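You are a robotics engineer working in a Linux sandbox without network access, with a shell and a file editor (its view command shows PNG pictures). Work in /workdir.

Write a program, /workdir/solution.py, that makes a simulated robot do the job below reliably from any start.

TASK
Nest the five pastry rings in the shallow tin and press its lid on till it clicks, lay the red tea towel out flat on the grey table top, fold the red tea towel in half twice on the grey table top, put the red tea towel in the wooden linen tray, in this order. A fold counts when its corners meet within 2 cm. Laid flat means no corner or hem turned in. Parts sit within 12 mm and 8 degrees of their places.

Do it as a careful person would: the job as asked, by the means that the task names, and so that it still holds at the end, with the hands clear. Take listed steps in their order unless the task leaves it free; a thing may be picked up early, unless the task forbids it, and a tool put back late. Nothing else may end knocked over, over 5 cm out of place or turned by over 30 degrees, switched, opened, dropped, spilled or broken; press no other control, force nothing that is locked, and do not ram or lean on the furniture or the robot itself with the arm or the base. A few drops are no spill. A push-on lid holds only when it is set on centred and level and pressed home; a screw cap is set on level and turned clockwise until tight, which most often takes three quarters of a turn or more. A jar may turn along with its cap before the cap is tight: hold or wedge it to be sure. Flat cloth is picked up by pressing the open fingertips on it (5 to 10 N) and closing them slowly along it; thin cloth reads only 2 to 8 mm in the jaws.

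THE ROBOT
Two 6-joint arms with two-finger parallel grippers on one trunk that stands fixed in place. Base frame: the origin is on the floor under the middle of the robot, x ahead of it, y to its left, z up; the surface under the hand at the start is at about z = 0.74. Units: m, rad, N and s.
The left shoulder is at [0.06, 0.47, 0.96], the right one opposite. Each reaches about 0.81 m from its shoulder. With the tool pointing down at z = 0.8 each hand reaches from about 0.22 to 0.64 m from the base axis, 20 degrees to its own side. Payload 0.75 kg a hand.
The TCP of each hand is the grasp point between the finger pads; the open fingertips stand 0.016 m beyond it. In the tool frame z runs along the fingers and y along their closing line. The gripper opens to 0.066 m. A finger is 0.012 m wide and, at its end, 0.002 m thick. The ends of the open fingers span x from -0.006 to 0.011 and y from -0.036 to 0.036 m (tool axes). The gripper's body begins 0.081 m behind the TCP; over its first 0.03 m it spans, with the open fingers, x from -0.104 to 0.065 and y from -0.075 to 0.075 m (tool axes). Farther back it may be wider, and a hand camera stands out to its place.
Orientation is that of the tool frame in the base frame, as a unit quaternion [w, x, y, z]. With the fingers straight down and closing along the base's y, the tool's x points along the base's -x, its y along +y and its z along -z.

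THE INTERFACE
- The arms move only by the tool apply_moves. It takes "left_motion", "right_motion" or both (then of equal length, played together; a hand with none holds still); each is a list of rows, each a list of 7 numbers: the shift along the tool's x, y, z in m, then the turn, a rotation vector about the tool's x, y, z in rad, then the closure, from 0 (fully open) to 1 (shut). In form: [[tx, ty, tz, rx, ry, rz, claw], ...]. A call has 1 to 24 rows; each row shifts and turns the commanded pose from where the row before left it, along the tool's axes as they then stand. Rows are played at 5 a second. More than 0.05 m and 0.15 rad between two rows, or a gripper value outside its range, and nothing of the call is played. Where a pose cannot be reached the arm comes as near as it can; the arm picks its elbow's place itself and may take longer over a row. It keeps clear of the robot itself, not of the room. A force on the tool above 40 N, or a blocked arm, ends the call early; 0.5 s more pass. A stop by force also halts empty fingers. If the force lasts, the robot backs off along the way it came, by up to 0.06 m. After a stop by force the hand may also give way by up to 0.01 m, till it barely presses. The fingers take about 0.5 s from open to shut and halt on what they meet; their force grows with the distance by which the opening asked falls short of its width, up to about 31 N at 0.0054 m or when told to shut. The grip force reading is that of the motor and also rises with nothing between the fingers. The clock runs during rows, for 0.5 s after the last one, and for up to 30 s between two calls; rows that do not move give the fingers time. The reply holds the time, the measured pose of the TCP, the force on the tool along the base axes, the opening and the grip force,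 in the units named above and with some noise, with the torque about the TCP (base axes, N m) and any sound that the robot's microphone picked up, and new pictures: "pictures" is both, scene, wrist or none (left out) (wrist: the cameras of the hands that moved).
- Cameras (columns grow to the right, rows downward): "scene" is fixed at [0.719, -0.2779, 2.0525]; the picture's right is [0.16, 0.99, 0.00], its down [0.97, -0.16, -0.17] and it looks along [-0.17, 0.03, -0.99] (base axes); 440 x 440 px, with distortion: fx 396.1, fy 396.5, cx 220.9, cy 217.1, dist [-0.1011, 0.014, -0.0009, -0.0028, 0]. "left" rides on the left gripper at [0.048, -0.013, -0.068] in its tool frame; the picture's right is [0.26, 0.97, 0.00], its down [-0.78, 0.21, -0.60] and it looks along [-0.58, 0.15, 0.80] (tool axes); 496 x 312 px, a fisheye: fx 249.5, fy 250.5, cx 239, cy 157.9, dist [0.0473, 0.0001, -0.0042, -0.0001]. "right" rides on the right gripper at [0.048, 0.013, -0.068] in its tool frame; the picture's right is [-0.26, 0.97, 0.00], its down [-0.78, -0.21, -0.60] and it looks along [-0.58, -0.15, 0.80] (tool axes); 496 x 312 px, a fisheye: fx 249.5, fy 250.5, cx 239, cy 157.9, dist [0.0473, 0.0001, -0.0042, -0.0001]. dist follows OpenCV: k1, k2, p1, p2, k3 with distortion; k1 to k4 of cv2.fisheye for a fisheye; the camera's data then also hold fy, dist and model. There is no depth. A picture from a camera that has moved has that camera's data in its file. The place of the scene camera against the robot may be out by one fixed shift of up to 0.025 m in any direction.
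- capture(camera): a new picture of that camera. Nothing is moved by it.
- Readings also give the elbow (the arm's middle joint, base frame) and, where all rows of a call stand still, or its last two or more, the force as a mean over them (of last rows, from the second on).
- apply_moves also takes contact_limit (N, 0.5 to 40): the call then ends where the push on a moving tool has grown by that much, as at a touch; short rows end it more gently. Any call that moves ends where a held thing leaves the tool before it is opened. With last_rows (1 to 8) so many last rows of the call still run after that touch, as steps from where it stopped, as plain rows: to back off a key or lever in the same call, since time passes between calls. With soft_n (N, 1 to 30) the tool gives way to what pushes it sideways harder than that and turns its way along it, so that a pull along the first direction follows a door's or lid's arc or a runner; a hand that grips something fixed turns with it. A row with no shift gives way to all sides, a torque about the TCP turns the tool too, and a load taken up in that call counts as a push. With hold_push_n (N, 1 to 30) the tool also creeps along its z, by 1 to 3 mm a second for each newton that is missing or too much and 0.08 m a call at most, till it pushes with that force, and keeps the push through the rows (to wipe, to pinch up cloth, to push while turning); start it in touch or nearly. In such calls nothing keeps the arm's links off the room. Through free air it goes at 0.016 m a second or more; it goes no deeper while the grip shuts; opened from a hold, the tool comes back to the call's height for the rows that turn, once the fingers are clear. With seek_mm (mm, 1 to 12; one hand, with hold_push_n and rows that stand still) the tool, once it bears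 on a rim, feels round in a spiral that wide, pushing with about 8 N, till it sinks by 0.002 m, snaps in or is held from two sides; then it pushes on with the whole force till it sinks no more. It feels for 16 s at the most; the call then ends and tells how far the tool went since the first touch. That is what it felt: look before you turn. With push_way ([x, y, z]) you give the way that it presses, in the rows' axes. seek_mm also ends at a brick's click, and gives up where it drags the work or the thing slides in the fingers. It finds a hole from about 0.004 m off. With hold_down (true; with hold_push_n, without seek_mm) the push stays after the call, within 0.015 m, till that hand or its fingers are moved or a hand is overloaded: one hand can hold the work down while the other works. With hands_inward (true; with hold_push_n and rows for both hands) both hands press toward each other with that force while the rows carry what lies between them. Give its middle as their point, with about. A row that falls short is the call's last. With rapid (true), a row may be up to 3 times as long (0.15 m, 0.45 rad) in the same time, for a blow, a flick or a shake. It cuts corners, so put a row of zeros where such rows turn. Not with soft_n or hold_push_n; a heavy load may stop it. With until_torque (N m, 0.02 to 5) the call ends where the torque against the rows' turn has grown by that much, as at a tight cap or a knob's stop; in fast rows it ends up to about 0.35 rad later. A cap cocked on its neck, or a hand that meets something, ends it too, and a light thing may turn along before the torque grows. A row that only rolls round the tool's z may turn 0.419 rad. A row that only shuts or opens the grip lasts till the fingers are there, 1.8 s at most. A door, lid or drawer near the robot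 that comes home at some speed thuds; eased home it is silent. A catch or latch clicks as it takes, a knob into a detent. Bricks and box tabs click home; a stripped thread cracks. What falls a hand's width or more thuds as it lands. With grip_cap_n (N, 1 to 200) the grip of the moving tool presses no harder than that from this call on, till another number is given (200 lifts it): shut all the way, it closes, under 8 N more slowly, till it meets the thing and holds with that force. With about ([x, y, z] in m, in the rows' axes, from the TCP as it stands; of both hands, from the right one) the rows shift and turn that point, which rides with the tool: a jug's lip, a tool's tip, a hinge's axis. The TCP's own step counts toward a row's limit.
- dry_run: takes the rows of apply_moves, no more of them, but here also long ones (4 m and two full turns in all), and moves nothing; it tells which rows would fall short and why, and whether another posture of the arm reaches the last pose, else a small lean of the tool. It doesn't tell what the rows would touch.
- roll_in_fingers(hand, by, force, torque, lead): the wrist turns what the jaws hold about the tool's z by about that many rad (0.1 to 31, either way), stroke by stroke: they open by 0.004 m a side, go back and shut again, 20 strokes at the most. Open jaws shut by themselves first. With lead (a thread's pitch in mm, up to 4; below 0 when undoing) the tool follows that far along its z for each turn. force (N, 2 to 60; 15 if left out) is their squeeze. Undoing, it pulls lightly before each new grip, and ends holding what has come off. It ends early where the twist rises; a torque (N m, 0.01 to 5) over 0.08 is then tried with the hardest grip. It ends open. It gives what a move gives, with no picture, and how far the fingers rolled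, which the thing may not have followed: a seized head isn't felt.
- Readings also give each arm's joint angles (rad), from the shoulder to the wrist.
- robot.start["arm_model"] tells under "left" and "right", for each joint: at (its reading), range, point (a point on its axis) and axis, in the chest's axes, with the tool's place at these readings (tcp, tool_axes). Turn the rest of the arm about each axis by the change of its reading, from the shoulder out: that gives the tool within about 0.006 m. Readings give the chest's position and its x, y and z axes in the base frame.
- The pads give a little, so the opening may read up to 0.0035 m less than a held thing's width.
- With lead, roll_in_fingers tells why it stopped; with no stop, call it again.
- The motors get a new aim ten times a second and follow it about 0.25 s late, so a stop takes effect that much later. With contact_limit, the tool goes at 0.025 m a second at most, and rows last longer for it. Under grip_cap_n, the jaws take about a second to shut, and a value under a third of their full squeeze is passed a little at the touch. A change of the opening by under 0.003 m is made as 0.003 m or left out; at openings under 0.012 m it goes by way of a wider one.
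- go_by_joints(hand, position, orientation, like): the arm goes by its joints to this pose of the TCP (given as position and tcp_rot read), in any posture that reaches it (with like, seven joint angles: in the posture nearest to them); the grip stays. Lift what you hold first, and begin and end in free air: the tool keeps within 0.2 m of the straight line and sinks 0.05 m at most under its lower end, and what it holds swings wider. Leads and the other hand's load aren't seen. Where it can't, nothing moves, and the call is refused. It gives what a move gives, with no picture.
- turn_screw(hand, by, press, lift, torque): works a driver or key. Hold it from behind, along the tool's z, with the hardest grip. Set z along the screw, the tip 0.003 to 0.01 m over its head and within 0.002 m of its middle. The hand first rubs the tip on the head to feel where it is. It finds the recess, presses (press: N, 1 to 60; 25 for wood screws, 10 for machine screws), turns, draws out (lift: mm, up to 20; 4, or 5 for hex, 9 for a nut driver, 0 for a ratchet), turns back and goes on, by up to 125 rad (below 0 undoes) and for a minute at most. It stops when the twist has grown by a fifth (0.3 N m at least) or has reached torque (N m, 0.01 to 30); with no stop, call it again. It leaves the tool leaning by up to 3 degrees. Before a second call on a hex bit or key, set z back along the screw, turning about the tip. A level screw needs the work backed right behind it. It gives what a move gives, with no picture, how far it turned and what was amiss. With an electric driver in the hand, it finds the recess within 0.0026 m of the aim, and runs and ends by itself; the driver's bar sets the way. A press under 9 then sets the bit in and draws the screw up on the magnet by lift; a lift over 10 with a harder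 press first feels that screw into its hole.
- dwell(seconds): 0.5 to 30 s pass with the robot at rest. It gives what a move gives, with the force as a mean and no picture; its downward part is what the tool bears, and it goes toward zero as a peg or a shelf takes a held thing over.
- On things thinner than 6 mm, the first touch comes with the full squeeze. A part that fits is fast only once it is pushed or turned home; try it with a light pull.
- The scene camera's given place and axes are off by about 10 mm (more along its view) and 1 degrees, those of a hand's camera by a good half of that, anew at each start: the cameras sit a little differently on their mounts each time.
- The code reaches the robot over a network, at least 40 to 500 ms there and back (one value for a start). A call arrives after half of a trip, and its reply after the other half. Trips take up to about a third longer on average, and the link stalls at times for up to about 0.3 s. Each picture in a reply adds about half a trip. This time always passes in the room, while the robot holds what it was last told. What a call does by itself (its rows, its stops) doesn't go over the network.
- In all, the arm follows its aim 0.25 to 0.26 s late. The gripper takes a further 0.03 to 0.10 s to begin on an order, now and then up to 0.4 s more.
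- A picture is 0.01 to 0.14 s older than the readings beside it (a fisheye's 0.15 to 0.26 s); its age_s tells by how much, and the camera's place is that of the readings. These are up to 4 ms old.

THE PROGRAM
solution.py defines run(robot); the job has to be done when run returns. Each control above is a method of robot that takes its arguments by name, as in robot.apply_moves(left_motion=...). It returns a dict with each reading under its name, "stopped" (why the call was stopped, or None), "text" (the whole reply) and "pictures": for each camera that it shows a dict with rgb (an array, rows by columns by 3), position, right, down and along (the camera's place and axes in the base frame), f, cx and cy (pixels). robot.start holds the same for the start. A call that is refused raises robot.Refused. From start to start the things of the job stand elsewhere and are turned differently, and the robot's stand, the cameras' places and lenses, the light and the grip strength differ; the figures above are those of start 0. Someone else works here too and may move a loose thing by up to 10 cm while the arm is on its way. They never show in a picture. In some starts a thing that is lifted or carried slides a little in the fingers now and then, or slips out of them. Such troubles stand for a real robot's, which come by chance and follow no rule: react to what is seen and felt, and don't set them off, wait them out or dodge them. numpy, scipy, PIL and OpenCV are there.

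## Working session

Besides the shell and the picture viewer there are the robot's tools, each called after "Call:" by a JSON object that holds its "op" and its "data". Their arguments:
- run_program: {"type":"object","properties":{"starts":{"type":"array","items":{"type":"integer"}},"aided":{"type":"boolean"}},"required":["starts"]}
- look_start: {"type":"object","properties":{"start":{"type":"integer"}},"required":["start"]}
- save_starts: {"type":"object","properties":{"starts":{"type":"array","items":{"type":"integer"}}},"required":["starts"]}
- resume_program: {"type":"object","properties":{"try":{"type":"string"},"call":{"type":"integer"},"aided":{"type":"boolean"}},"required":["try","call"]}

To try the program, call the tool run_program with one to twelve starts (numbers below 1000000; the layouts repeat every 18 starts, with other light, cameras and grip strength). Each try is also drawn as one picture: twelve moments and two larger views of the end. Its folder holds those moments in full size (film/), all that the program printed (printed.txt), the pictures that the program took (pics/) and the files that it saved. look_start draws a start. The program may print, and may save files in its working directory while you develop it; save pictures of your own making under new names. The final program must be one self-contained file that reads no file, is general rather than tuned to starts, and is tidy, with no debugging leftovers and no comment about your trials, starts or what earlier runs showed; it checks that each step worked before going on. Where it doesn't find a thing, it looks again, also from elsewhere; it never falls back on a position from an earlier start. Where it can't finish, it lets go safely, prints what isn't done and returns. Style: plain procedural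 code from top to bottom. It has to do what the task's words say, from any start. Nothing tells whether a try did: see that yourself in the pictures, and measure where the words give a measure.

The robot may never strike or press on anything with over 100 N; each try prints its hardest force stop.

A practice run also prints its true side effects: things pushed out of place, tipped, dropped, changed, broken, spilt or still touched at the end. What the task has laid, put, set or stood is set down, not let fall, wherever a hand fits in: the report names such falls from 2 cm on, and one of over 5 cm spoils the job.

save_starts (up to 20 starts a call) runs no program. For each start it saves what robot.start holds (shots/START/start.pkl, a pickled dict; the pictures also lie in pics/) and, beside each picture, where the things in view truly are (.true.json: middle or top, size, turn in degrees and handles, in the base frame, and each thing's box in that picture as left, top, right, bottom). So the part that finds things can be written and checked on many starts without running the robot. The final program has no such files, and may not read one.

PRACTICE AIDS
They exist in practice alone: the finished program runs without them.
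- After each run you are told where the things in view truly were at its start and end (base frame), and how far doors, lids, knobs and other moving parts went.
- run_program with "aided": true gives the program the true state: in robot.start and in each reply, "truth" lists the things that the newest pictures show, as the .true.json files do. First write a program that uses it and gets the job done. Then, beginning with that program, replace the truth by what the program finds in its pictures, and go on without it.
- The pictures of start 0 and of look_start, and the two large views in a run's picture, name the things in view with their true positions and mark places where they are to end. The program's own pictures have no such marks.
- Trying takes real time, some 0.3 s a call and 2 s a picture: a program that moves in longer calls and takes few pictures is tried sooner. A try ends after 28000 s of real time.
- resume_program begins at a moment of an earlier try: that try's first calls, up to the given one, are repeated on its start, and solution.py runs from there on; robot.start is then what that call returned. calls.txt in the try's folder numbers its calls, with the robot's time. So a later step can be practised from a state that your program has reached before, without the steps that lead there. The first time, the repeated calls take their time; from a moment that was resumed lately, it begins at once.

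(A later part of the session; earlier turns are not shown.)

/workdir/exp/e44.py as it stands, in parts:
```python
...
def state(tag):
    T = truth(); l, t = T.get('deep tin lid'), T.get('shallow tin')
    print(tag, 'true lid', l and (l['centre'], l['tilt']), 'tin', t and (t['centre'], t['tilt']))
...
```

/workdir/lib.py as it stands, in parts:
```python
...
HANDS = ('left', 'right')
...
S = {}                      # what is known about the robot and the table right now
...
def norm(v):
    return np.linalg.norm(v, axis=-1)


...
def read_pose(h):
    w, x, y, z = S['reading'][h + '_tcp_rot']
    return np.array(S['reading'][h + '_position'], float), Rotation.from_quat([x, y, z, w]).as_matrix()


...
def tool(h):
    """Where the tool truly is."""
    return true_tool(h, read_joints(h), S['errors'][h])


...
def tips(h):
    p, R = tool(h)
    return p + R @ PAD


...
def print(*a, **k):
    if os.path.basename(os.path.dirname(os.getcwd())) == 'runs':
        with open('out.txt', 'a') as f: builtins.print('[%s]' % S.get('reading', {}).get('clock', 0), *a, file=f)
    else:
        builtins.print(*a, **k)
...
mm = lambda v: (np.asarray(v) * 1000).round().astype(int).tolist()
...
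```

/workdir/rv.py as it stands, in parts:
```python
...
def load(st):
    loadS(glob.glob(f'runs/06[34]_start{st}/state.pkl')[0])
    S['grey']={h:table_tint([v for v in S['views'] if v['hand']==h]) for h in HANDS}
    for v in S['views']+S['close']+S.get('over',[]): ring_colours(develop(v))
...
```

View /workdir/v/a.png

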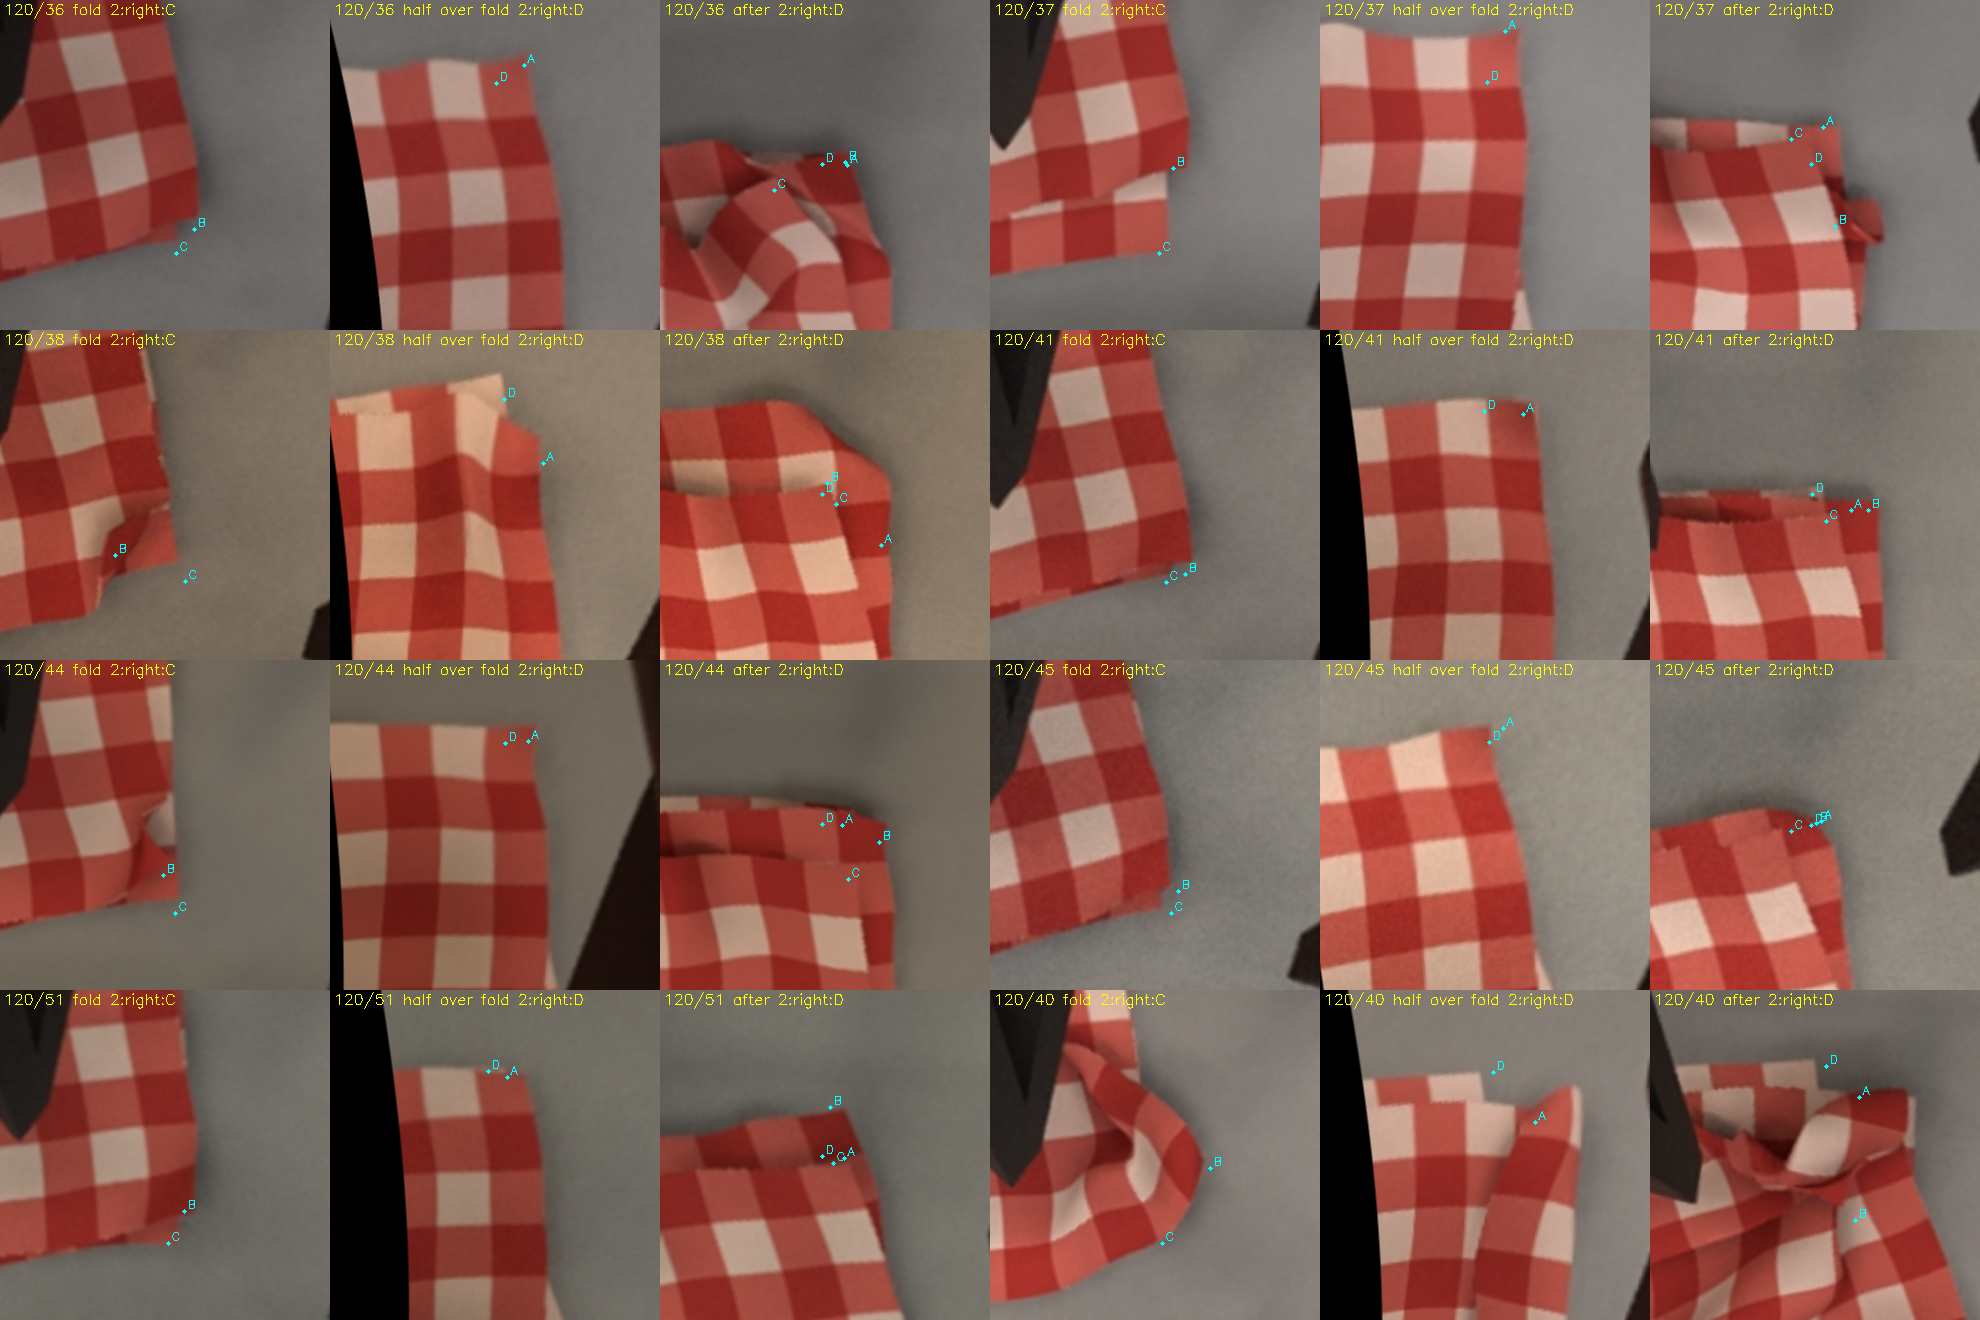

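```bash
cd /workdir && cat t102.py; python3 t102.py 120_start43 120_start46 120_start48 120_start47 120_start37 120_start51
```

```text
import sys,glob,pickle
from viz import *
ims=[]
for r in sys.argv[1:]:
  for d in sorted(glob.glob('runs/%s*'%r)):
    st=pickle.load(open(d+'/state.pkl','rb'))
    big=[c for c in st['charts'] if c.shape[0]>300]
    seen=set()
    for c in big:
        key=c[20:].sum()//200000
        t=tuple(c[:16,:28].ravel()[::7])
        if t in seen: ims[-1]=c; continue
        seen.add(t); ims.append(c)
grid(ims,6)
```

View /workdir/v/a.png

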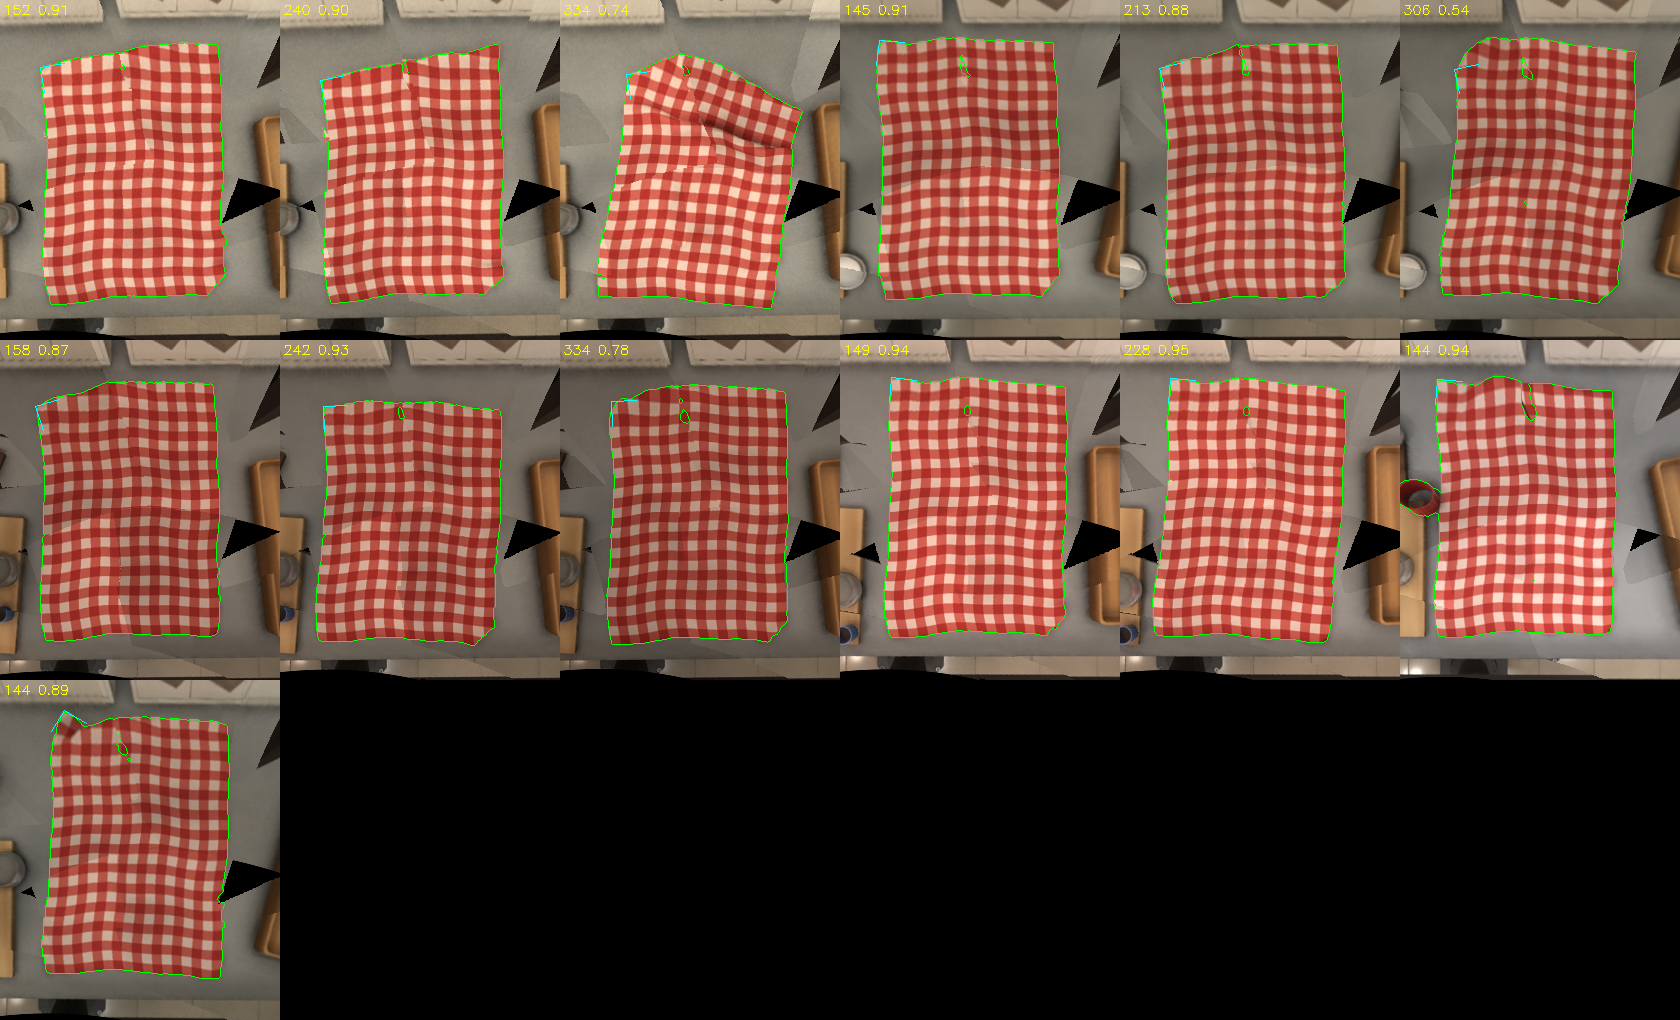

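```bash
cd /workdir && grep -l 'sweep(' exp/*.py | tr '\n' ' '; grep -l -E 'hang|lifted|high' runs/*/out.txt | sed 's/runs.//; s/_start.*//' | uniq | tr '\n' ' '
```

```text
010 012 014 015 016 017 018 019 020 021 022 023 024 026 027 028 029 040 045 047 048 049 054 055 056 057 058 059 060 061 069 070 072 074 075 082 083 084 085 090 095 096 097 098 101 102 106 107 108 109 110 111 112 113 114 115 116 119 
```

```bash
cd /workdir && for r in 088 089 090 091 092 093 094 095 096 097 098 099 100 101 102 103 104 105 106 107 108 109 110 111 112 113 114 115 116 117 118 119; do n=$(ls -d runs/${r}_* 2>/dev/null | wc -l); echo "$r n=$n $(cat runs/${r}_*/out.txt 2>/dev/null | sed 's/^\[[0-9.]*\] //' | awk '{print $1}' | sort | uniq -c | sort -rn | head -9 | awk '{printf "%s:%s ",$2,$1}')"; done
```

```text
088 n=1 stack:3 scraped:2 scrape:2 MARK:2 steps:1 start:1 saved:1 right:1 rejoined:1 
089 n=1 stack:3 MARK:3 scraped:2 scrape:2 a:2 turned:1 steps:1 start:1 saved:1 
090 n=4 MARK:24 scraped:16 STACK:12 steps:8 pin:8 over:8 near:8 depth:8 corners:8 
091 n=1 STACK:3 MARK:2 saved:1 right:1 rejoined:1 over:1 open:1 observe(at_height(c[3],:1 left:1 
092 n=1 STACK:3 MARK:2 saved:1 right:1 rejoined:1 over:1 open:1 observe(at_height(c[3],:1 left:1 
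093 n=1 saved:1 rejoined:1 end:1 
094 n=1 saved:1 rejoined:1 end:1 
095 n=1 STACK:4 saved:1 rejoined:1 pressed:1 lifted:1 end:1 combed:1 before:1 
096 n=1 STACK:4 saved:1 rejoined:1 pressed:1 lifted:1 end:1 combed:1 before:1 
097 n=1 start:1 saved:1 rejoined:1 pressed:1 lifted:1 down:1 
098 n=1 start:1 saved:1 rejoined:1 pressed:1 lifted:1 down:1 
099 n=1 STACK:9 carry:5 steps:2 MARK:2 start:1 spun:1 slack:1 scraped:1 saved:1 
100 n=1 STACK:9 carry:5 MARK:3 stack:2 turn:1 steps:1 start:1 spun:1 slack:1 
101 n=1 start:1 saved:1 rejoined:1 pressed:1 lifted:1 down:1 base:1 
102 n=8 MARK:89 scraped:44 STACK:42 steps:31 corners:30 tray:28 depth:24 fold:20 grip:16 
103 n=1 half:6 saved:1 rejoined:1 
104 n=1 half:6 saved:1 rejoined:1 
105 n=1 half:6 saved:1 rejoined:1 
106 n=1 File:5 reply:3 ~~~~~~~~~~~~^^:1 ~~~~^^^^^^^^^^^^^^^^^^^:1 saved:1 return:1 rejoined:1 raise:1 play(paths,:1 
107 n=1 near:2 MARK:2 tips:1 saved:1 rejoined:1 over:1 inner:1 hover:1 hang:1 
108 n=1 File:5 reply:3 ~~~~~~~~~~~~^^:1 ~~~~^^^^^^^^^^^^^^^^^^^:1 saved:1 return:1 rejoined:1 raise:1 play(paths,:1 
109 n=1 File:5 reply:3 ~~~~~~~~~~~~^^:1 ~~~~^^^^^^^^^^^^^^^^^^^:1 saved:1 return:1 rejoined:1 raise:1 play(paths,:1 
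110 n=1 near:2 MARK:2 tips:1 saved:1 rejoined:1 over:1 inner:1 hover:1 hang:1 
111 n=1 File:5 reply:3 ~~~~~~~~~~~~^^:1 ~~~~^^^^^^^^^^^^^^^^^^^:1 saved:1 return:1 rejoined:1 raise:1 play(paths,:1 
112 n=1 File:5 reply:3 ~~~~~~~~~~~~^^:1 ~~~~^^^^^^^^^^^^^^^^^^^:1 saved:1 return:1 rejoined:1 raise:1 play(paths,:1 
113 n=1 near:2 MARK:2 tips:1 saved:1 rejoined:1 over:1 inner:1 hover:1 hang:1 
114 n=1 File:5 reply:3 ~~~~~~~~~~~~^^:1 ~~~~^^^^^^^^^^^^^^^^^^^:1 saved:1 return:1 rejoined:1 raise:1 play(paths,:1 
115 n=1 near:2 MARK:2 tips:1 saved:1 rejoined:1 over:1 inner:1 hover:1 hang:1 
116 n=12 scraped:54 MARK:32 tails:27 steps:27 tray:24 flatten:21 File:18 near:16 saved:12 
117 n=10 MARK:86 scraped:48 corners:42 steps:33 depth:29 STACK:27 released:23 grip:22 tray:20 
118 n=10 down:133 MARK:110 corners:51 scraped:46 fold:27 flatten:22 tray:20 File:20 far:16 
119 n=1 STACK:10 slid:6 pressed:4 U:3 offset:2 lifted:2 after:2 start:1 saved:1 
```

```bash
cd /workdir && grep -h -E 'hang|lifted|high' runs/0[2-7]*/out.txt | grep -E 'towel' | cut -c1-190 | tail -24; cat exp/e53.py | head -60
```

```text
[213.9] hang towel [[0.427, 0.088, 0.824], [0.427, -0.262, 0.776], [0.404, -0.333, 0.839], [0.44, 0.006, 0.784]] open 0.08 top 1.053 sides [0.353 0.098 0.345 0.092] {}
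[216.9] hang towel [[0.438, 0.044, 0.782], [0.419, -0.308, 0.799], [0.432, -0.295, 0.801], [0.448, 0.055, 0.814]] open 0.07 top 1.055 sides [0.353 0.018 0.351 0.035] {}
[289.7] hang towel [[0.491, -0.004, 0.794], [0.511, 0.002, 0.792], [0.497, 0.02, 0.818], [0.462, -0.023, 0.799]] open 0.08 top 0.977 sides [0.021 0.035 0.059 0.035] {}
[212.8] hang towel [[0.451, 0.062, 0.801], [0.431, -0.291, 0.798], [0.442, -0.301, 0.802], [0.454, 0.048, 0.796]] open 0.06 top 1.055 sides [0.354 0.015 0.349 0.015] {}
[276.8] hang towel [[0.564, 0.001, 0.783], [0.532, 0.033, 0.787], [0.534, 0.054, 0.797], [0.531, 0.03, 0.806]] open 0.16 top 0.96 sides [0.045 0.023 0.026 0.05 ] {}
[225.2] hang towel [[0.428, 0.064, 0.8], [0.432, -0.29, 0.795], [0.445, -0.298, 0.798], [0.456, 0.049, 0.798]] open 0.07 top 1.053 sides [0.354 0.016 0.347 0.032] {}
[276.9] hang towel [[0.555, -0.202, 0.772], [0.562, -0.206, 0.772], [0.563, -0.203, 0.751], [0.56, -0.22, 0.785]] open 0.09 top 0.977 sides [0.008 0.021 0.038 0.023] {}
[159.5] hang towel [[0.365, -0.044, 1.24], [0.366, -0.334, 1.246], [0.406, -0.38, 0.794], [0.382, -0.036, 0.777]] open 0.11 top 1.267
[122.4] hang towel [[0.35, -0.03, 1.236], [0.359, -0.305, 1.238], [0.404, -0.316, 0.778], [0.376, 0.019, 0.78]] open 0.08 top 1.263
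[124.1] hang towel [[0.377, 0.051, 1.231], [0.392, -0.231, 1.24], [0.437, -0.258, 0.783], [0.4, 0.081, 0.777]] open 0.1 top 1.263
[182.4] hang towel [[0.387, 0.058, 1.241], [0.391, -0.232, 1.245], [0.433, -0.277, 0.791], [0.4, 0.071, 0.779]] open 0.12 top 1.268
[130.1] hang towel [[0.397, -0.002, 1.217], [0.399, -0.286, 1.235], [0.444, -0.317, 0.773], [0.413, 0.023, 0.764]] open 0.1 top 1.258
[191.6] hang towel [[0.401, 0.003, 1.233], [0.402, -0.285, 1.237], [0.433, -0.308, 0.779], [0.416, 0.041, 0.785]] open 0.12 top 1.258
[121.5] hang towel [[0.386, -0.011, 1.224], [0.396, -0.295, 1.239], [0.442, -0.327, 0.778], [0.407, 0.015, 0.767]] open 0.1 top 1.261
[132.6] hang towel [[0.381, 0.036, 1.237], [0.397, -0.257, 1.239], [0.443, -0.277, 0.777], [0.404, 0.059, 0.77]] open 0.08 top 1.267
import traceback
def pinch_corners(corners):
    S['facing'] = {'left': 45, 'right': -45}
    depth = {'left': (0.036, 0.042)[start_number() % 2], 'right': 0.029}
    for _ in range(6):
        found = see_corners({h: (corners[h], -45 * SIDE[h], 0) for h in HANDS if not has_cloth(h)})
        corners.update({h: tip for h, (tip, _, _) in found.items()})
        too_near = {h: tip + 0.05 * level(way) for h, (tip, way, _) in found.items() if tip[0] < 0.218}
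        if too_near:
            slide({h: (start, start + [0.24 - corners[h][0], 0, 0]) for h, start in too_near.items()})
            continue
        pinch({h: pinching_pose(h, tip + depth[h] * level(way), way, 90 * SIDE[h]) for h, (tip, way, _) in found.items()},
              {h: level(way) for h, (_, way, _) in found.items()})
        if all(has_cloth(h) for h in HANDS):
            return
    raise Trouble('a corner of the towel could not be pinched up')
def draw_out_corners(corners):
    for h in ('right', 'left'):
        tip, inward, _ = see_corners({h: (corners[h], -45 * SIDE[h], 0)})[h]
        corners[h] = np.array([0.235, S['lane'] + 0.155 * SIDE[h], CLOTH_TOP])
        slide({h: (tip + 0.022 * level(inward), corners[h] + 0.022 * level(inward))})
        if h == 'right':
            move(h, *overhead_pose(h, corners[h], 0.19, 0))
def clear_lane():
    left = min(*slab_corners(S['board'])[:, 1], S['things']['tin'][0][1] - 0.036, 0.11)
    S['lane'] = left - 0.035 - TOWEL[1] / 2
    S['tray home'] = tray = find_tray()
    overlap = slab_corners(tray)[:, 1].max() - (S['lane'] - TOWEL[1] / 2 - 0.02)
    if overlap > 0:
        draw_tray(tray, -overlap - 0.012)
    S['tray'] = (tray[0] - [0, max(overlap + 0.012, 0) * (overlap > 0), 0], *tray[1:])
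def quick_fold():
    _, plan = None, chart(table_views([(0.36, S['lane'], 0)], 0.33), (0.16, S['lane'] - 0.3), (0.7, S['lane'] + 0.26), step=0.002)
    outline = towel_outline(plan)
    corners = {h: outermost(outline, 135 * SIDE[h]) for h in HANDS}
    draw_out_corners(corners)
    return first_fold([corners['left'], corners['right']])
def neaten_truth(rounds=2):
    for _ in range(rounds):
        c = pairs('neaten')
        strokes = {}
        for h, top, bottom in (('left', 0, 3), ('right', 1, 2)):
            miss = at_height(c[bottom] - c[top], 0)
            if norm(miss) > 0.007:
                start = at_height(c[top], CLOTH_TOP + 0.002) + 0.024 * level(-45 * SIDE[h])
                strokes[h] = (start, start + miss + 0.003 * unit(miss))
        if not strokes: return c
        slide(strokes, force=4)
    return pairs('neat')
def hook(h, point):
    R = hand_axes(-90, 42)
    at = lambda dy, z: (at_height(point, TABLE + z) + [0, dy, 0] - R @ PAD, R)
    fly(h, at(0.02, 0.05), 0.81, claw=claw_for(0.032))
    settle(h, *at(0.015, 0.02), within=0.002, tries=2)
    S['pics'].append(look(h))
    travel({h: [at(0.008, 0.011), at(-0.018, 0.011)]}, speed=0.06)
    S['pics'].append(look(h))
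    jaws({h: 0.0}, rows=3)
    squeeze([h])
    print('hooked', gap(h), S['reading'][h + '_grip_force'], tips(h) - point)
```

```bash
cd /workdir && python3 - <<'E'
import glob,re,numpy as np
for d in sorted(glob.glob('runs/120*')):
    out=open(d+'/out.txt').read()
    rows=re.findall(r'\] (opened|spare [0-9.]+|flat near [0-9.]+) towel (\[\[.*?\]\])',out)
    s=''
    for k,(t,c) in enumerate(rows):
        c=np.array(eval(c)); m=lambda v:(v*1000).round().astype(int).tolist()
        s+=' | %s A %s B %s AB %d'%(t.replace('flat near','fl'),m(c[0]),m(c[1]),1000*np.linalg.norm(c[0]-c[1]))
        if t.startswith('flat'): print(d[-2:],s); s=''
E
cat t123.py; python3 t123.py 120_start43 120_start46 120_start47 120_start48 120_start36 120_start45
```

```text
36  | opened A [233, -31, 741] B [235, -362, 748] AB 331 | spare 0.010 A [233, -31, 741] B [232, -363, 746] AB 332 | fl 0.215 A [213, -20, 741] B [222, -363, 750] AB 343
37  | opened A [249, 58, 741] B [270, -278, 753] AB 336 | spare 0.011 A [249, 58, 741] B [268, -281, 750] AB 339 | fl 0.243 A [243, 68, 741] B [258, -273, 752] AB 341
38  | opened A [203, -11, 741] B [217, -336, 741] AB 325 | spare 0.021 A [203, -11, 741] B [214, -336, 741] AB 325 | fl 0.215 A [197, 14, 744] B [197, -331, 741] AB 345
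40  | opened A [240, 39, 741] B [253, -293, 748] AB 332 | spare 0.014 A [240, 39, 741] B [252, -293, 748] AB 332 | fl 0.237 A [235, 58, 741] B [237, -282, 751] AB 340
41  | opened A [255, 80, 741] B [265, -263, 743] AB 343 | spare 0.007 A [255, 80, 741] B [263, -263, 741] AB 343 | fl 0.247 A [255, 80, 741] B [263, -263, 741] AB 343
43  | opened A [242, 6, 756] B [274, -297, 741] AB 305 | spare 0.040 A [242, 7, 756] B [273, -296, 741] AB 304 | fl 0.247 A [229, 7, 749] B [273, -310, 741] AB 320
43  | opened A [260, 2, 758] B [297, -321, 747] AB 325 | spare 0.000 A [229, 5, 751] B [277, -310, 741] AB 318 | fl 0.247 A [229, 5, 751] B [277, -310, 741] AB 318
43  | opened A [248, 20, 752] B [236, -321, 741] AB 341 | spare 0.010 A [247, 20, 752] B [230, -320, 741] AB 340 | fl 0.247 A [244, 33, 748] B [213, -314, 741] AB 348
44  | opened A [248, 72, 741] B [253, -264, 741] AB 336 | spare 0.015 A [248, 72, 741] B [252, -265, 741] AB 337 | fl 0.249 A [241, 76, 741] B [249, -271, 741] AB 347
45  | opened A [248, 14, 741] B [260, -322, 749] AB 336 | spare 0.017 A [248, 14, 741] B [259, -322, 748] AB 336 | fl 0.241 A [240, 21, 741] B [250, -322, 752] AB 343
46  | opened A [247, -1, 755] B [277, -316, 744] AB 316 | spare 0.032 A [247, 0, 755] B [261, -318, 744] AB 318 | fl 0.249 A [241, 11, 750] B [263, -319, 741] AB 330
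46  | opened A [232, -12, 757] B [262, -329, 741] AB 318 | spare 0.003 A [232, -12, 757] B [257, -328, 741] AB 317 | fl 0.249 A [232, -12, 757] B [257, -328, 741] AB 317
46  | opened A [256, -5, 757] B [257, -312, 741] AB 307 | spare 0.040 A [256, -5, 757] B [256, -312, 741] AB 307 | fl 0.249 A [250, 17, 749] B [248, -313, 741] AB 330
47  | opened A [248, 26, 741] B [266, -298, 743] AB 324 | spare 0.040 A [248, 26, 741] B [261, -297, 741] AB 323 | fl 0.249 A [236, 17, 741] B [252, -315, 741] AB 332
47  | opened A [246, 34, 741] B [247, -300, 745] AB 334 | spare 0.012 A [246, 34, 741] B [244, -300, 746] AB 334 | fl 0.249 A [242, 47, 741] B [234, -292, 754] AB 339
48  | opened A [250, 37, 741] B [252, -300, 750] AB 337 | spare 0.009 A [249, 37, 741] B [251, -299, 750] AB 336 | fl 0.241 A [239, 33, 741] B [251, -307, 752] AB 340
48  | opened A [240, 30, 741] B [247, -305, 741] AB 335 | spare 0.028 A [240, 30, 741] B [247, -305, 741] AB 335 | fl 0.241 A [238, 47, 741] B [241, -287, 741] AB 334
48  | opened A [245, 35, 741] B [250, -295, 741] AB 330 | spare 0.040 A [245, 35, 741] B [247, -294, 741] AB 329 | fl 0.241 A [230, 21, 741] B [247, -314, 741] AB 335
51  | opened A [257, 22, 754] B [256, -312, 741] AB 334 | spare 0.023 A [256, 22, 754] B [256, -312, 741] AB 334 | fl 0.245 A [252, 29, 749] B [244, -319, 741] AB 348
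import sys,glob,pickle
from viz import *
ims=[]
for d in sys.argv[1:]:
    st=pickle.load(open('runs/'+d+'/state.pkl','rb'))
    m=[p for p in st['pics'] if p['hand']=='right' and p.get('tag') in('flatten','corner','grip 1')][:6]
    for k in range(6):
        ims.append(text(np.ascontiguousarray(m[k]['rgb'][::-1,::-1,::-1][60:,60:400]),'%s %s %s'%(d,m[k]['tag'],m[k]['clock'])) if k<len(m) else np.zeros((252,340,3),np.uint8))
grid(ims,6)
```

View /workdir/v/a.png

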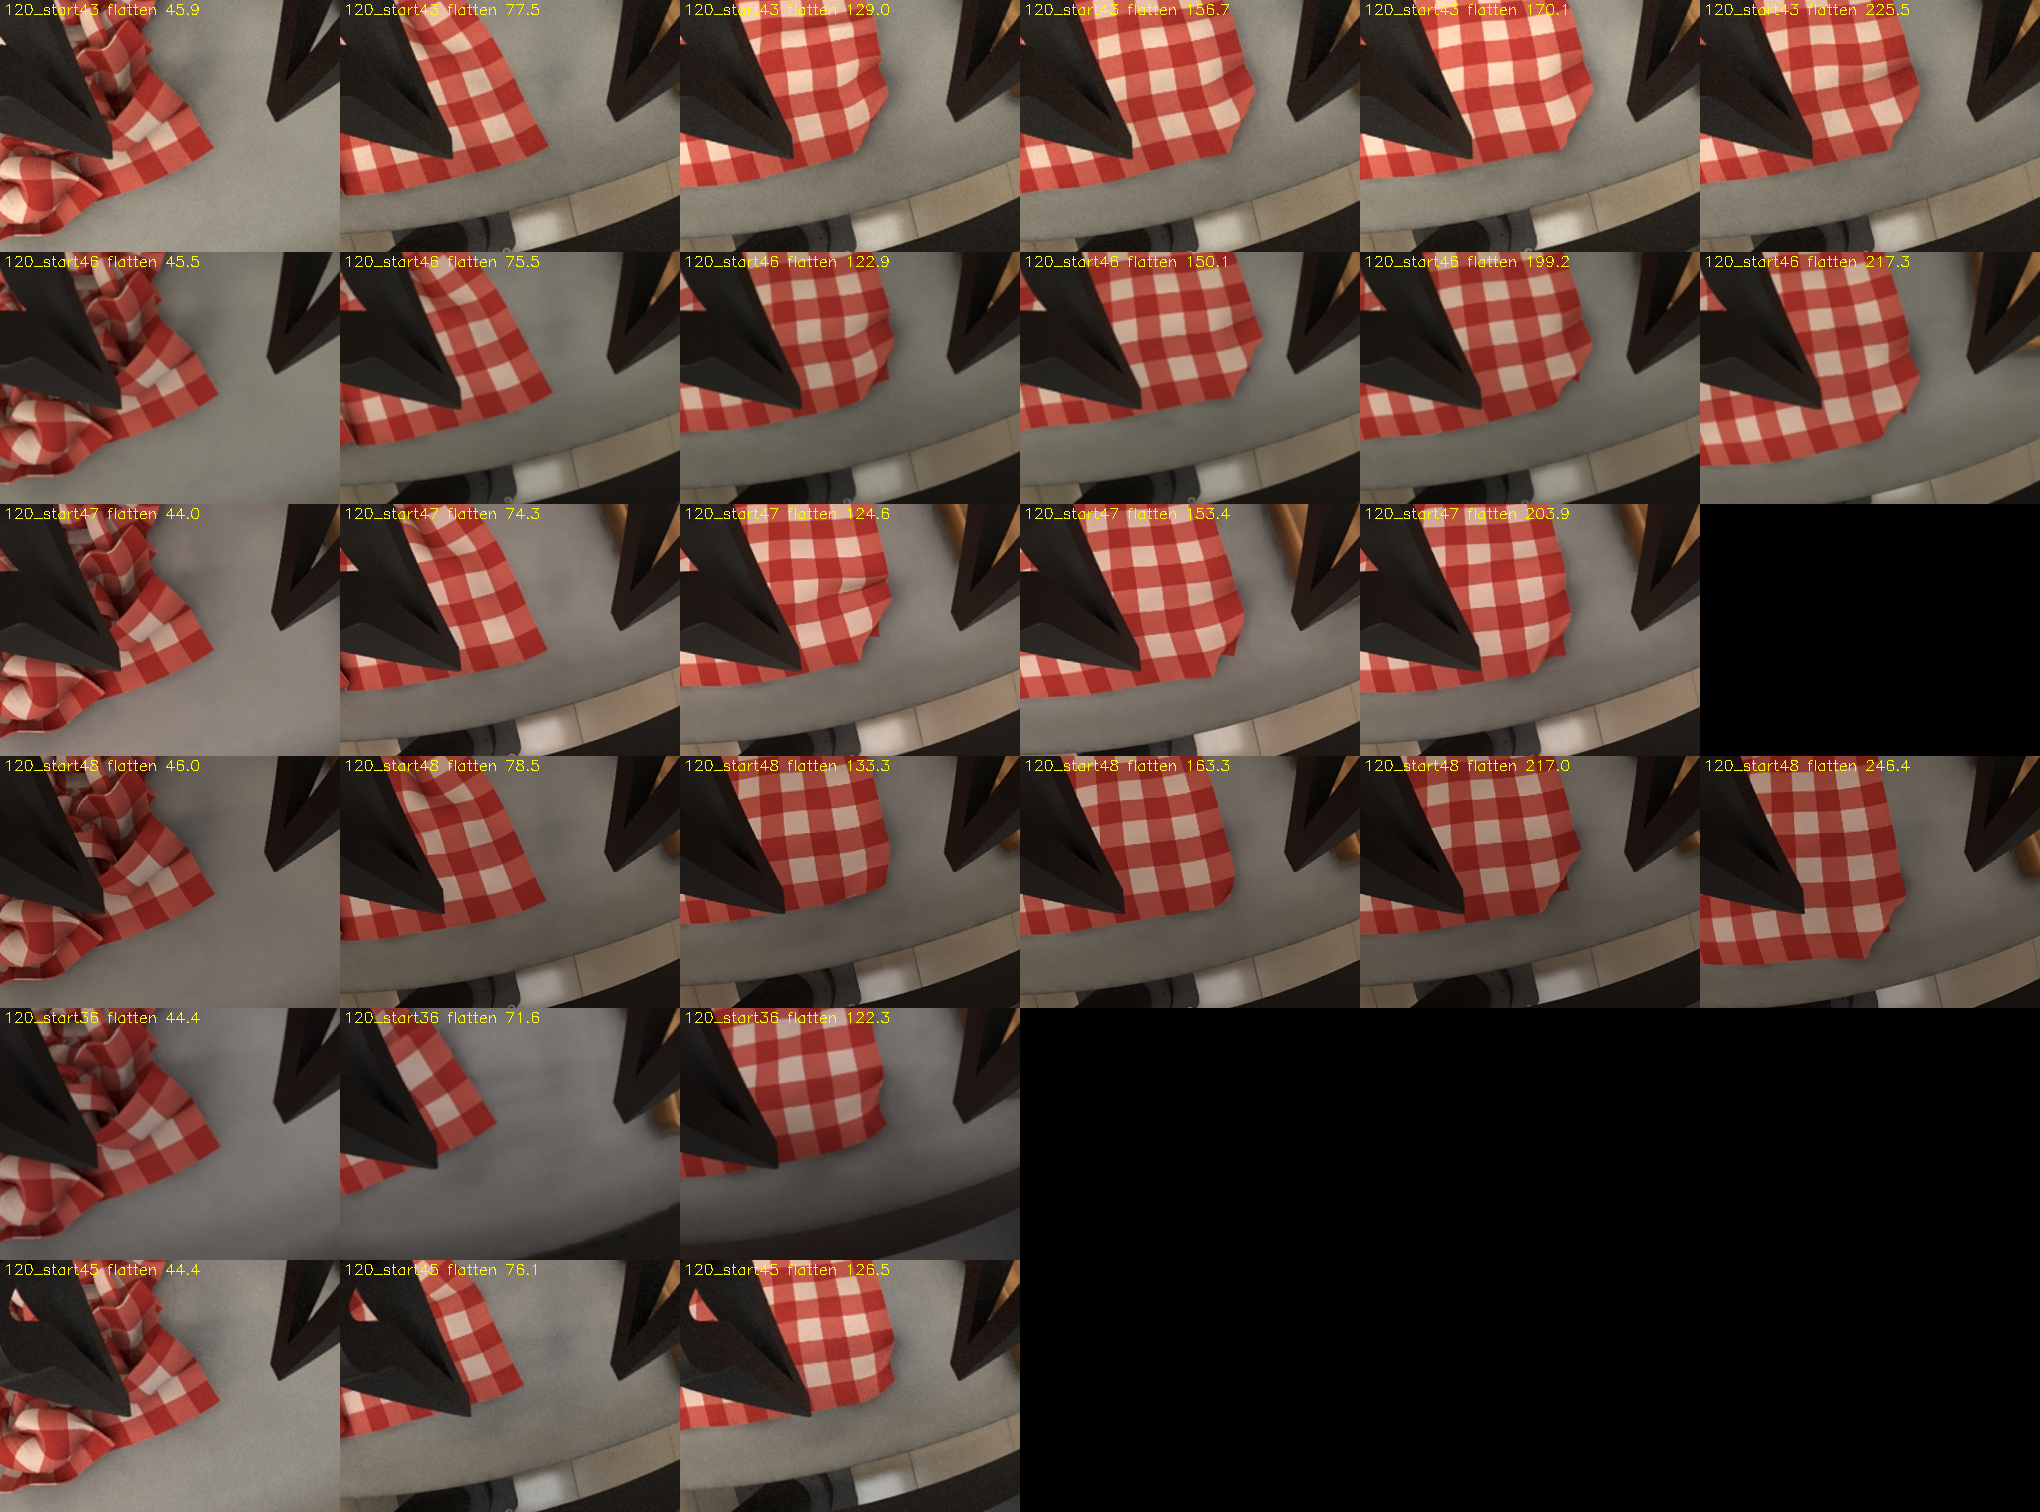

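```bash
cd /workdir && sed -n '/MARK turned/,/MARK fold 2/p' runs/120_start51/out.txt | cut -c1-200; python3 - <<'E'
import pickle,glob
from lib import *
d='runs/120_start51'
st=pickle.load(open(d+'/state.pkl','rb')); log=pickle.load(open(d+'/log.pkl','rb')); S.update(st); S['reading']={}
for l in log:
    S['reading'].update(l['r']); t=S['reading'].get('clock',0)
    if l['control']!='capture' and 262<t<311: print(t,[(mm(tips(h)),mm(l['cmd'][h][0]-read_pose(h)[0]),tool(h)[1][:,2].round(2).tolist(),round(S['reading'][h+'_contact_force'][2])) for h in HANDS],l['r'].get('stopped'),[k for k in l['r'] if 'reach' in k])
for d in sorted(glob.glob('runs/120*')):
    st=pickle.load(open(d+'/state.pkl','rb')); log=pickle.load(open(d+'/log.pkl','rb')); S.update(st); S['reading']={}
    ts={p[1]:p[0] for p in st.get('pairs',[]) if p[0] in('scraped 1','drawn in','half over','over','scraped 2')}; s=''
    for l in log:
        S['reading'].update(l['r']); t=S['reading'].get('clock',0)
        if l['control']!='capture' and t in ts: s+=' %s %s'%(ts[t],[round(-np.degrees(np.arcsin(tool(h)[1][2,0]))) for h in HANDS])
    print(d[-2:],s)
E
```

```text
[251.7] MARK turned 251.7
[255.0] corners fold 2 {'left': ([0.2521, 0.0126, 0.748], -44, 0.97), 'right': ([0.2812, -0.2406, 0.743], 48, 0.92)}
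[255.0] fold 2 A-D [-3, -7, 2] B-C [12, -4, 16] C [279, -231, 741] D [629, -203, 741] top 0.76 open 0.51 spread 351
[268.1] a move fell short: ["row 1 (row 1: the arm would meet the robot's body; short by 0.001 m and 0.052 rad)"]
[275.5] a move fell short: stopped in row 6 (right hand): the held thing left the tool; the commanded pose is now the measured one
[280.8] scraped [2, 2] [('left', 0.0026, 31.0), ('right', 0.0026, 31.6)]
[280.8] scraped 2 A-D [-3, -7, 2] B-C [6, -2, 35] C [308, -201, 767] D [623, -194, 741] top 0.802 open 0.48 spread 316
[280.8] MARK scraped 2 280.8
[283.7] drawn in A-D [-3, -7, 2] B-C [7, -2, 35] C [241, -216, 863] D [479, -199, 741] top 0.905 open 0.37 spread 280
[283.7] MARK drawn in 283.7
[286.8] half over A-D [-3, -7, 1] B-C [1, -7, 36] C [339, -197, 832] D [479, -199, 741] top 0.879 open 0.29 spread 188
[286.8] far corner 2 [475, -214, 746] from guess [1, 2, 0] upper [6, 2, 0]
[293.1] over A-D [-2, -7, 1] B-C [-10, -13, 32] C [439, -176, 759] D [492, -202, 741] top 0.799 open 0.25 spread 81
[293.1] MARK over 293.1
[298.1] left off A-D [-2, -8, 1] B-C [-10, -13, 31] C [442, -177, 761] D [493, -202, 741] top 0.792 open 0.26 spread 80
[299.8] down A-D [-2, -8, 0] B-C [-10, -13, 32] C [440, -176, 749] D [495, -206, 741] top 0.786 open 0.26 spread 79
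[299.8] MARK down 299.8
[299.8] pin off [1, 1, 8]
[301.7] opened A-D [-2, -8, 0] B-C [33, -4, 27] C [429, -186, 763] D [494, -206, 741] top 0.79 open 0.26 spread 72
[306.6] combed A-D [-2, -8, 0] B-C [23, -2, -18] C [489, -209, 759] D [496, -208, 741] top 0.763 open 0.27 spread 29
[310.5] FOLD2 A-D [-1, -8, 1] B-C [24, -1, -16] C [490, -209, 757] D [496, -207, 741] top 0.763 open 0.28 spread 29
[310.5] STACK FOLD2 A,B,C from D [[-1, -8, 1], [18, -3, 0], [-6, -2, 16]] spread 29 xy 24
[310.5] MARK fold 2 310.5
262.7 [([268, -1, 767], [-3, -15, 28], [-0.01, 0.01, -1.0], -5), ([297, -223, 769], [-2, 1, -4], [0.0, -0.0, -1.0], 2)] None []
264.5 [([274, -2, 743], [-6, -11, 12], [0.02, 0.0, -1.0], 2), ([296, -224, 743], [-1, -5, -5], [-0.0, -0.0, -1.0], 6)] None []
265.7 [([269, -2, 740], [-11, -9, 17], [0.01, -0.01, -1.0], -1), ([297, -223, 742], [-4, -8, -7], [0.0, 0.0, -1.0], 9)] None []
267.3 [([270, -3, 739], [-15, -1, -4], [0.02, -0.03, -1.0], 13), ([297, -223, 742], [-4, -8, -7], [0.0, 0.0, -1.0], 8)] None []
268.1 [([270, -3, 739], [-15, 0, -4], [0.02, -0.03, -1.0], 12), ([297, -224, 742], [-3, -7, -7], [0.04, 0.04, -1.0], 8)] None ['left hand out of reach, approached as far as the arm can']
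268.9 [([269, -2, 742], [0, -2, -3], [-0.06, 0.05, -1.0], 15), ([296, -225, 744], [1, 2, -2], [-0.03, -0.03, -1.0], 9)] None []
269.8 [([269, -3, 740], [0, -1, 0], [0.0, -0.02, -1.0], 12), ([297, -225, 742], [0, 1, 0], [0.02, 0.02, -1.0], 7)] None []
270.5 [([269, -3, 740], [0, 0, 0], [0.0, -0.02, -1.0], 12), ([297, -225, 742], [0, 1, 0], [0.03, 0.03, -1.0], 7)] None []
271.3 [([269, -3, 740], [0, 0, 0], [0.02, -0.03, -1.0], 11), ([297, -225, 742], [0, 1, 0], [0.03, 0.03, -1.0], 8)] None []
273.3 [([274, -10, 739], [5, -2, -1], [0.03, -0.03, -1.0], 15), ([303, -217, 741], [3, 4, -1], [0.04, 0.05, -1.0], 12)] None []
275.5 [([282, -20, 740], [6, 0, -1], [0.06, -0.07, -1.0], 0), ([312, -208, 742], [1, 2, -1], [0.09, 0.1, -0.99], 2)] stopped in row 6 (right hand): the held thing left the tool; the commanded pose is now the measured one []
276.5 [([286, -23, 740], [2, 3, -2], [0.08, -0.08, -0.99], 0), ([313, -206, 743], [1, 1, -3], [0.09, 0.1, -0.99], 4)] None []
278.0 [([286, -22, 740], [3, 3, -2], [0.08, -0.08, -0.99], 0), ([313, -206, 743], [0, 0, -3], [0.09, 0.1, -0.99], 4)] None []
279.0 [([286, -22, 740], [3, 3, -2], [0.08, -0.08, -0.99], 1), ([313, -206, 743], [0, 0, -3], [0.09, 0.1, -0.99], 3)] None []
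280.8 [([283, -29, 780], [2, -1, -2], [-0.01, -0.03, -1.0], 2), ([313, -208, 767], [3, 6, 8], [0.01, -0.01, -1.0], -5)] None []
283.7 [([212, -43, 884], [0, 1, -7], [-0.0, -0.03, -1.0], 4), ([247, -222, 864], [-1, -3, -2], [0.01, -0.01, -1.0], 4)] None []
286.8 [([302, -36, 856], [3, 3, -6], [-0.13, -0.22, -0.97], 3), ([341, -208, 833], [4, -1, 0], [0.07, -0.06, -1.0], 1)] None []
289.7 [([389, -21, 806], [5, 1, -1], [-0.23, -0.36, -0.9], 2), ([424, -191, 784], [1, -5, -4], [0.19, 0.07, -0.98], 4)] None []
291.5 [([400, -19, 786], [6, 1, -2], [-0.25, -0.38, -0.89], 3), ([435, -188, 754], [2, -6, -5], [0.24, 0.13, -0.96], 5)] None []
293.1 [([404, -16, 780], [6, 3, -2], [-0.24, -0.36, -0.9], 1), ([437, -187, 758], [9, -2, 11], [0.25, 0.14, -0.96], -6)] None []
295.5 [([406, -15, 779], [4, 2, -2], [-0.23, -0.36, -0.9], 1), ([439, -188, 759], [7, 0, 10], [0.25, 0.14, -0.96], -4)] None []
298.1 [([426, 9, 860], [6, 0, 17], [-0.22, -0.37, -0.9], -5), ([440, -188, 759], [7, -1, 9], [0.25, 0.14, -0.96], -4)] None []
299.8 [([427, 9, 861], [6, 0, 16], [-0.22, -0.37, -0.9], -5), ([439, -187, 748], [-3, -2, -6], [0.26, 0.14, -0.96], 6)] None []
301.7 [([427, 9, 862], [5, 0, 14], [-0.22, -0.37, -0.9], -3), ([448, -194, 749], [3, -3, -3], [0.24, 0.13, -0.96], 5)] None []
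303.4 [([427, 9, 863], [5, 0, 14], [-0.22, -0.37, -0.9], -3), ([455, -199, 757], [7, 1, 12], [0.25, 0.13, -0.96], -5)] None []
304.6 [([427, 9, 863], [5, 0, 14], [-0.22, -0.37, -0.9], -3), ([459, -195, 761], [-1, 5, 8], [0.27, 0.14, -0.95], -5)] None []
306.6 [([428, 9, 863], [4, 0, 13], [-0.22, -0.37, -0.9], -3), ([479, -215, 755], [4, -2, 0], [0.25, 0.14, -0.96], 2)] None []
307.9 [([428, 9, 864], [4, 0, 13], [-0.22, -0.37, -0.9], -2), ([480, -216, 750], [1, 1, -3], [0.25, 0.14, -0.96], 5)] None []
308.9 [([428, 9, 864], [4, 0, 12], [-0.21, -0.38, -0.9], -3), ([481, -214, 750], [-2, 3, -4], [0.25, 0.14, -0.96], 7)] None []
310.5 [([428, 9, 865], [4, 0, 12], [-0.21, -0.38, -0.9], -3), ([480, -214, 807], [4, 2, 13], [0.25, 0.14, -0.96], -4)] None []
36  scraped 1 [5, 10] drawn in [0, 0] half over [21, -3] over [27, 0] scraped 2 [10, 0] drawn in [2, 0] half over [15, 4] over [18, -10]
37  scraped 1 [5, 0] drawn in [0, 0] half over [6, -3] over [23, 0] scraped 2 [10, 0] drawn in [0, 0] half over [10, 4] over [9, -7]
38  scraped 1 [25, 10] drawn in [0, 0] half over [11, -3] over [22, 0] scraped 2 [29, 0] drawn in [0, 0] half over [9, 3] over [14, -15]
40  scraped 1 [14, 10] drawn in [0, 0] half over [7, -3] over [14, 1] scraped 2 [0, 0] drawn in [0, 0] half over [9, 4] over [0, -8]
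41  scraped 1 [0, 0] drawn in [0, 0] half over [6, -3] over [14, 1] scraped 2 [15, 0] drawn in [0, 0] half over [10, 3] over [1, -13]
43 
44  scraped 1 [5, 5] drawn in [0, 0] half over [7, -3] over [18, 1] scraped 2 [0, 0] drawn in [0, 0] half over [9, 4] over [0, -13]
45  scraped 1 [10, 5] drawn in [0, 0] half over [12, -3] over [22, 0] scraped 2 [10, 0] drawn in [0, 0] half over [9, 3] over [0, -10]
46 
47  scraped 1 [5, 20] drawn in [0, -1] half over [11, -3] over [23, 0] scraped 2 [0, 1] drawn in [0, 0] half over [9, 4] over [4, -13]
48 
51  scraped 1 [0, 10] drawn in [0, 0] half over [11, -3] over [22, 0] scraped 2 [2, 1] drawn in [2, 0] half over [11, 4] over [1, -13]
```

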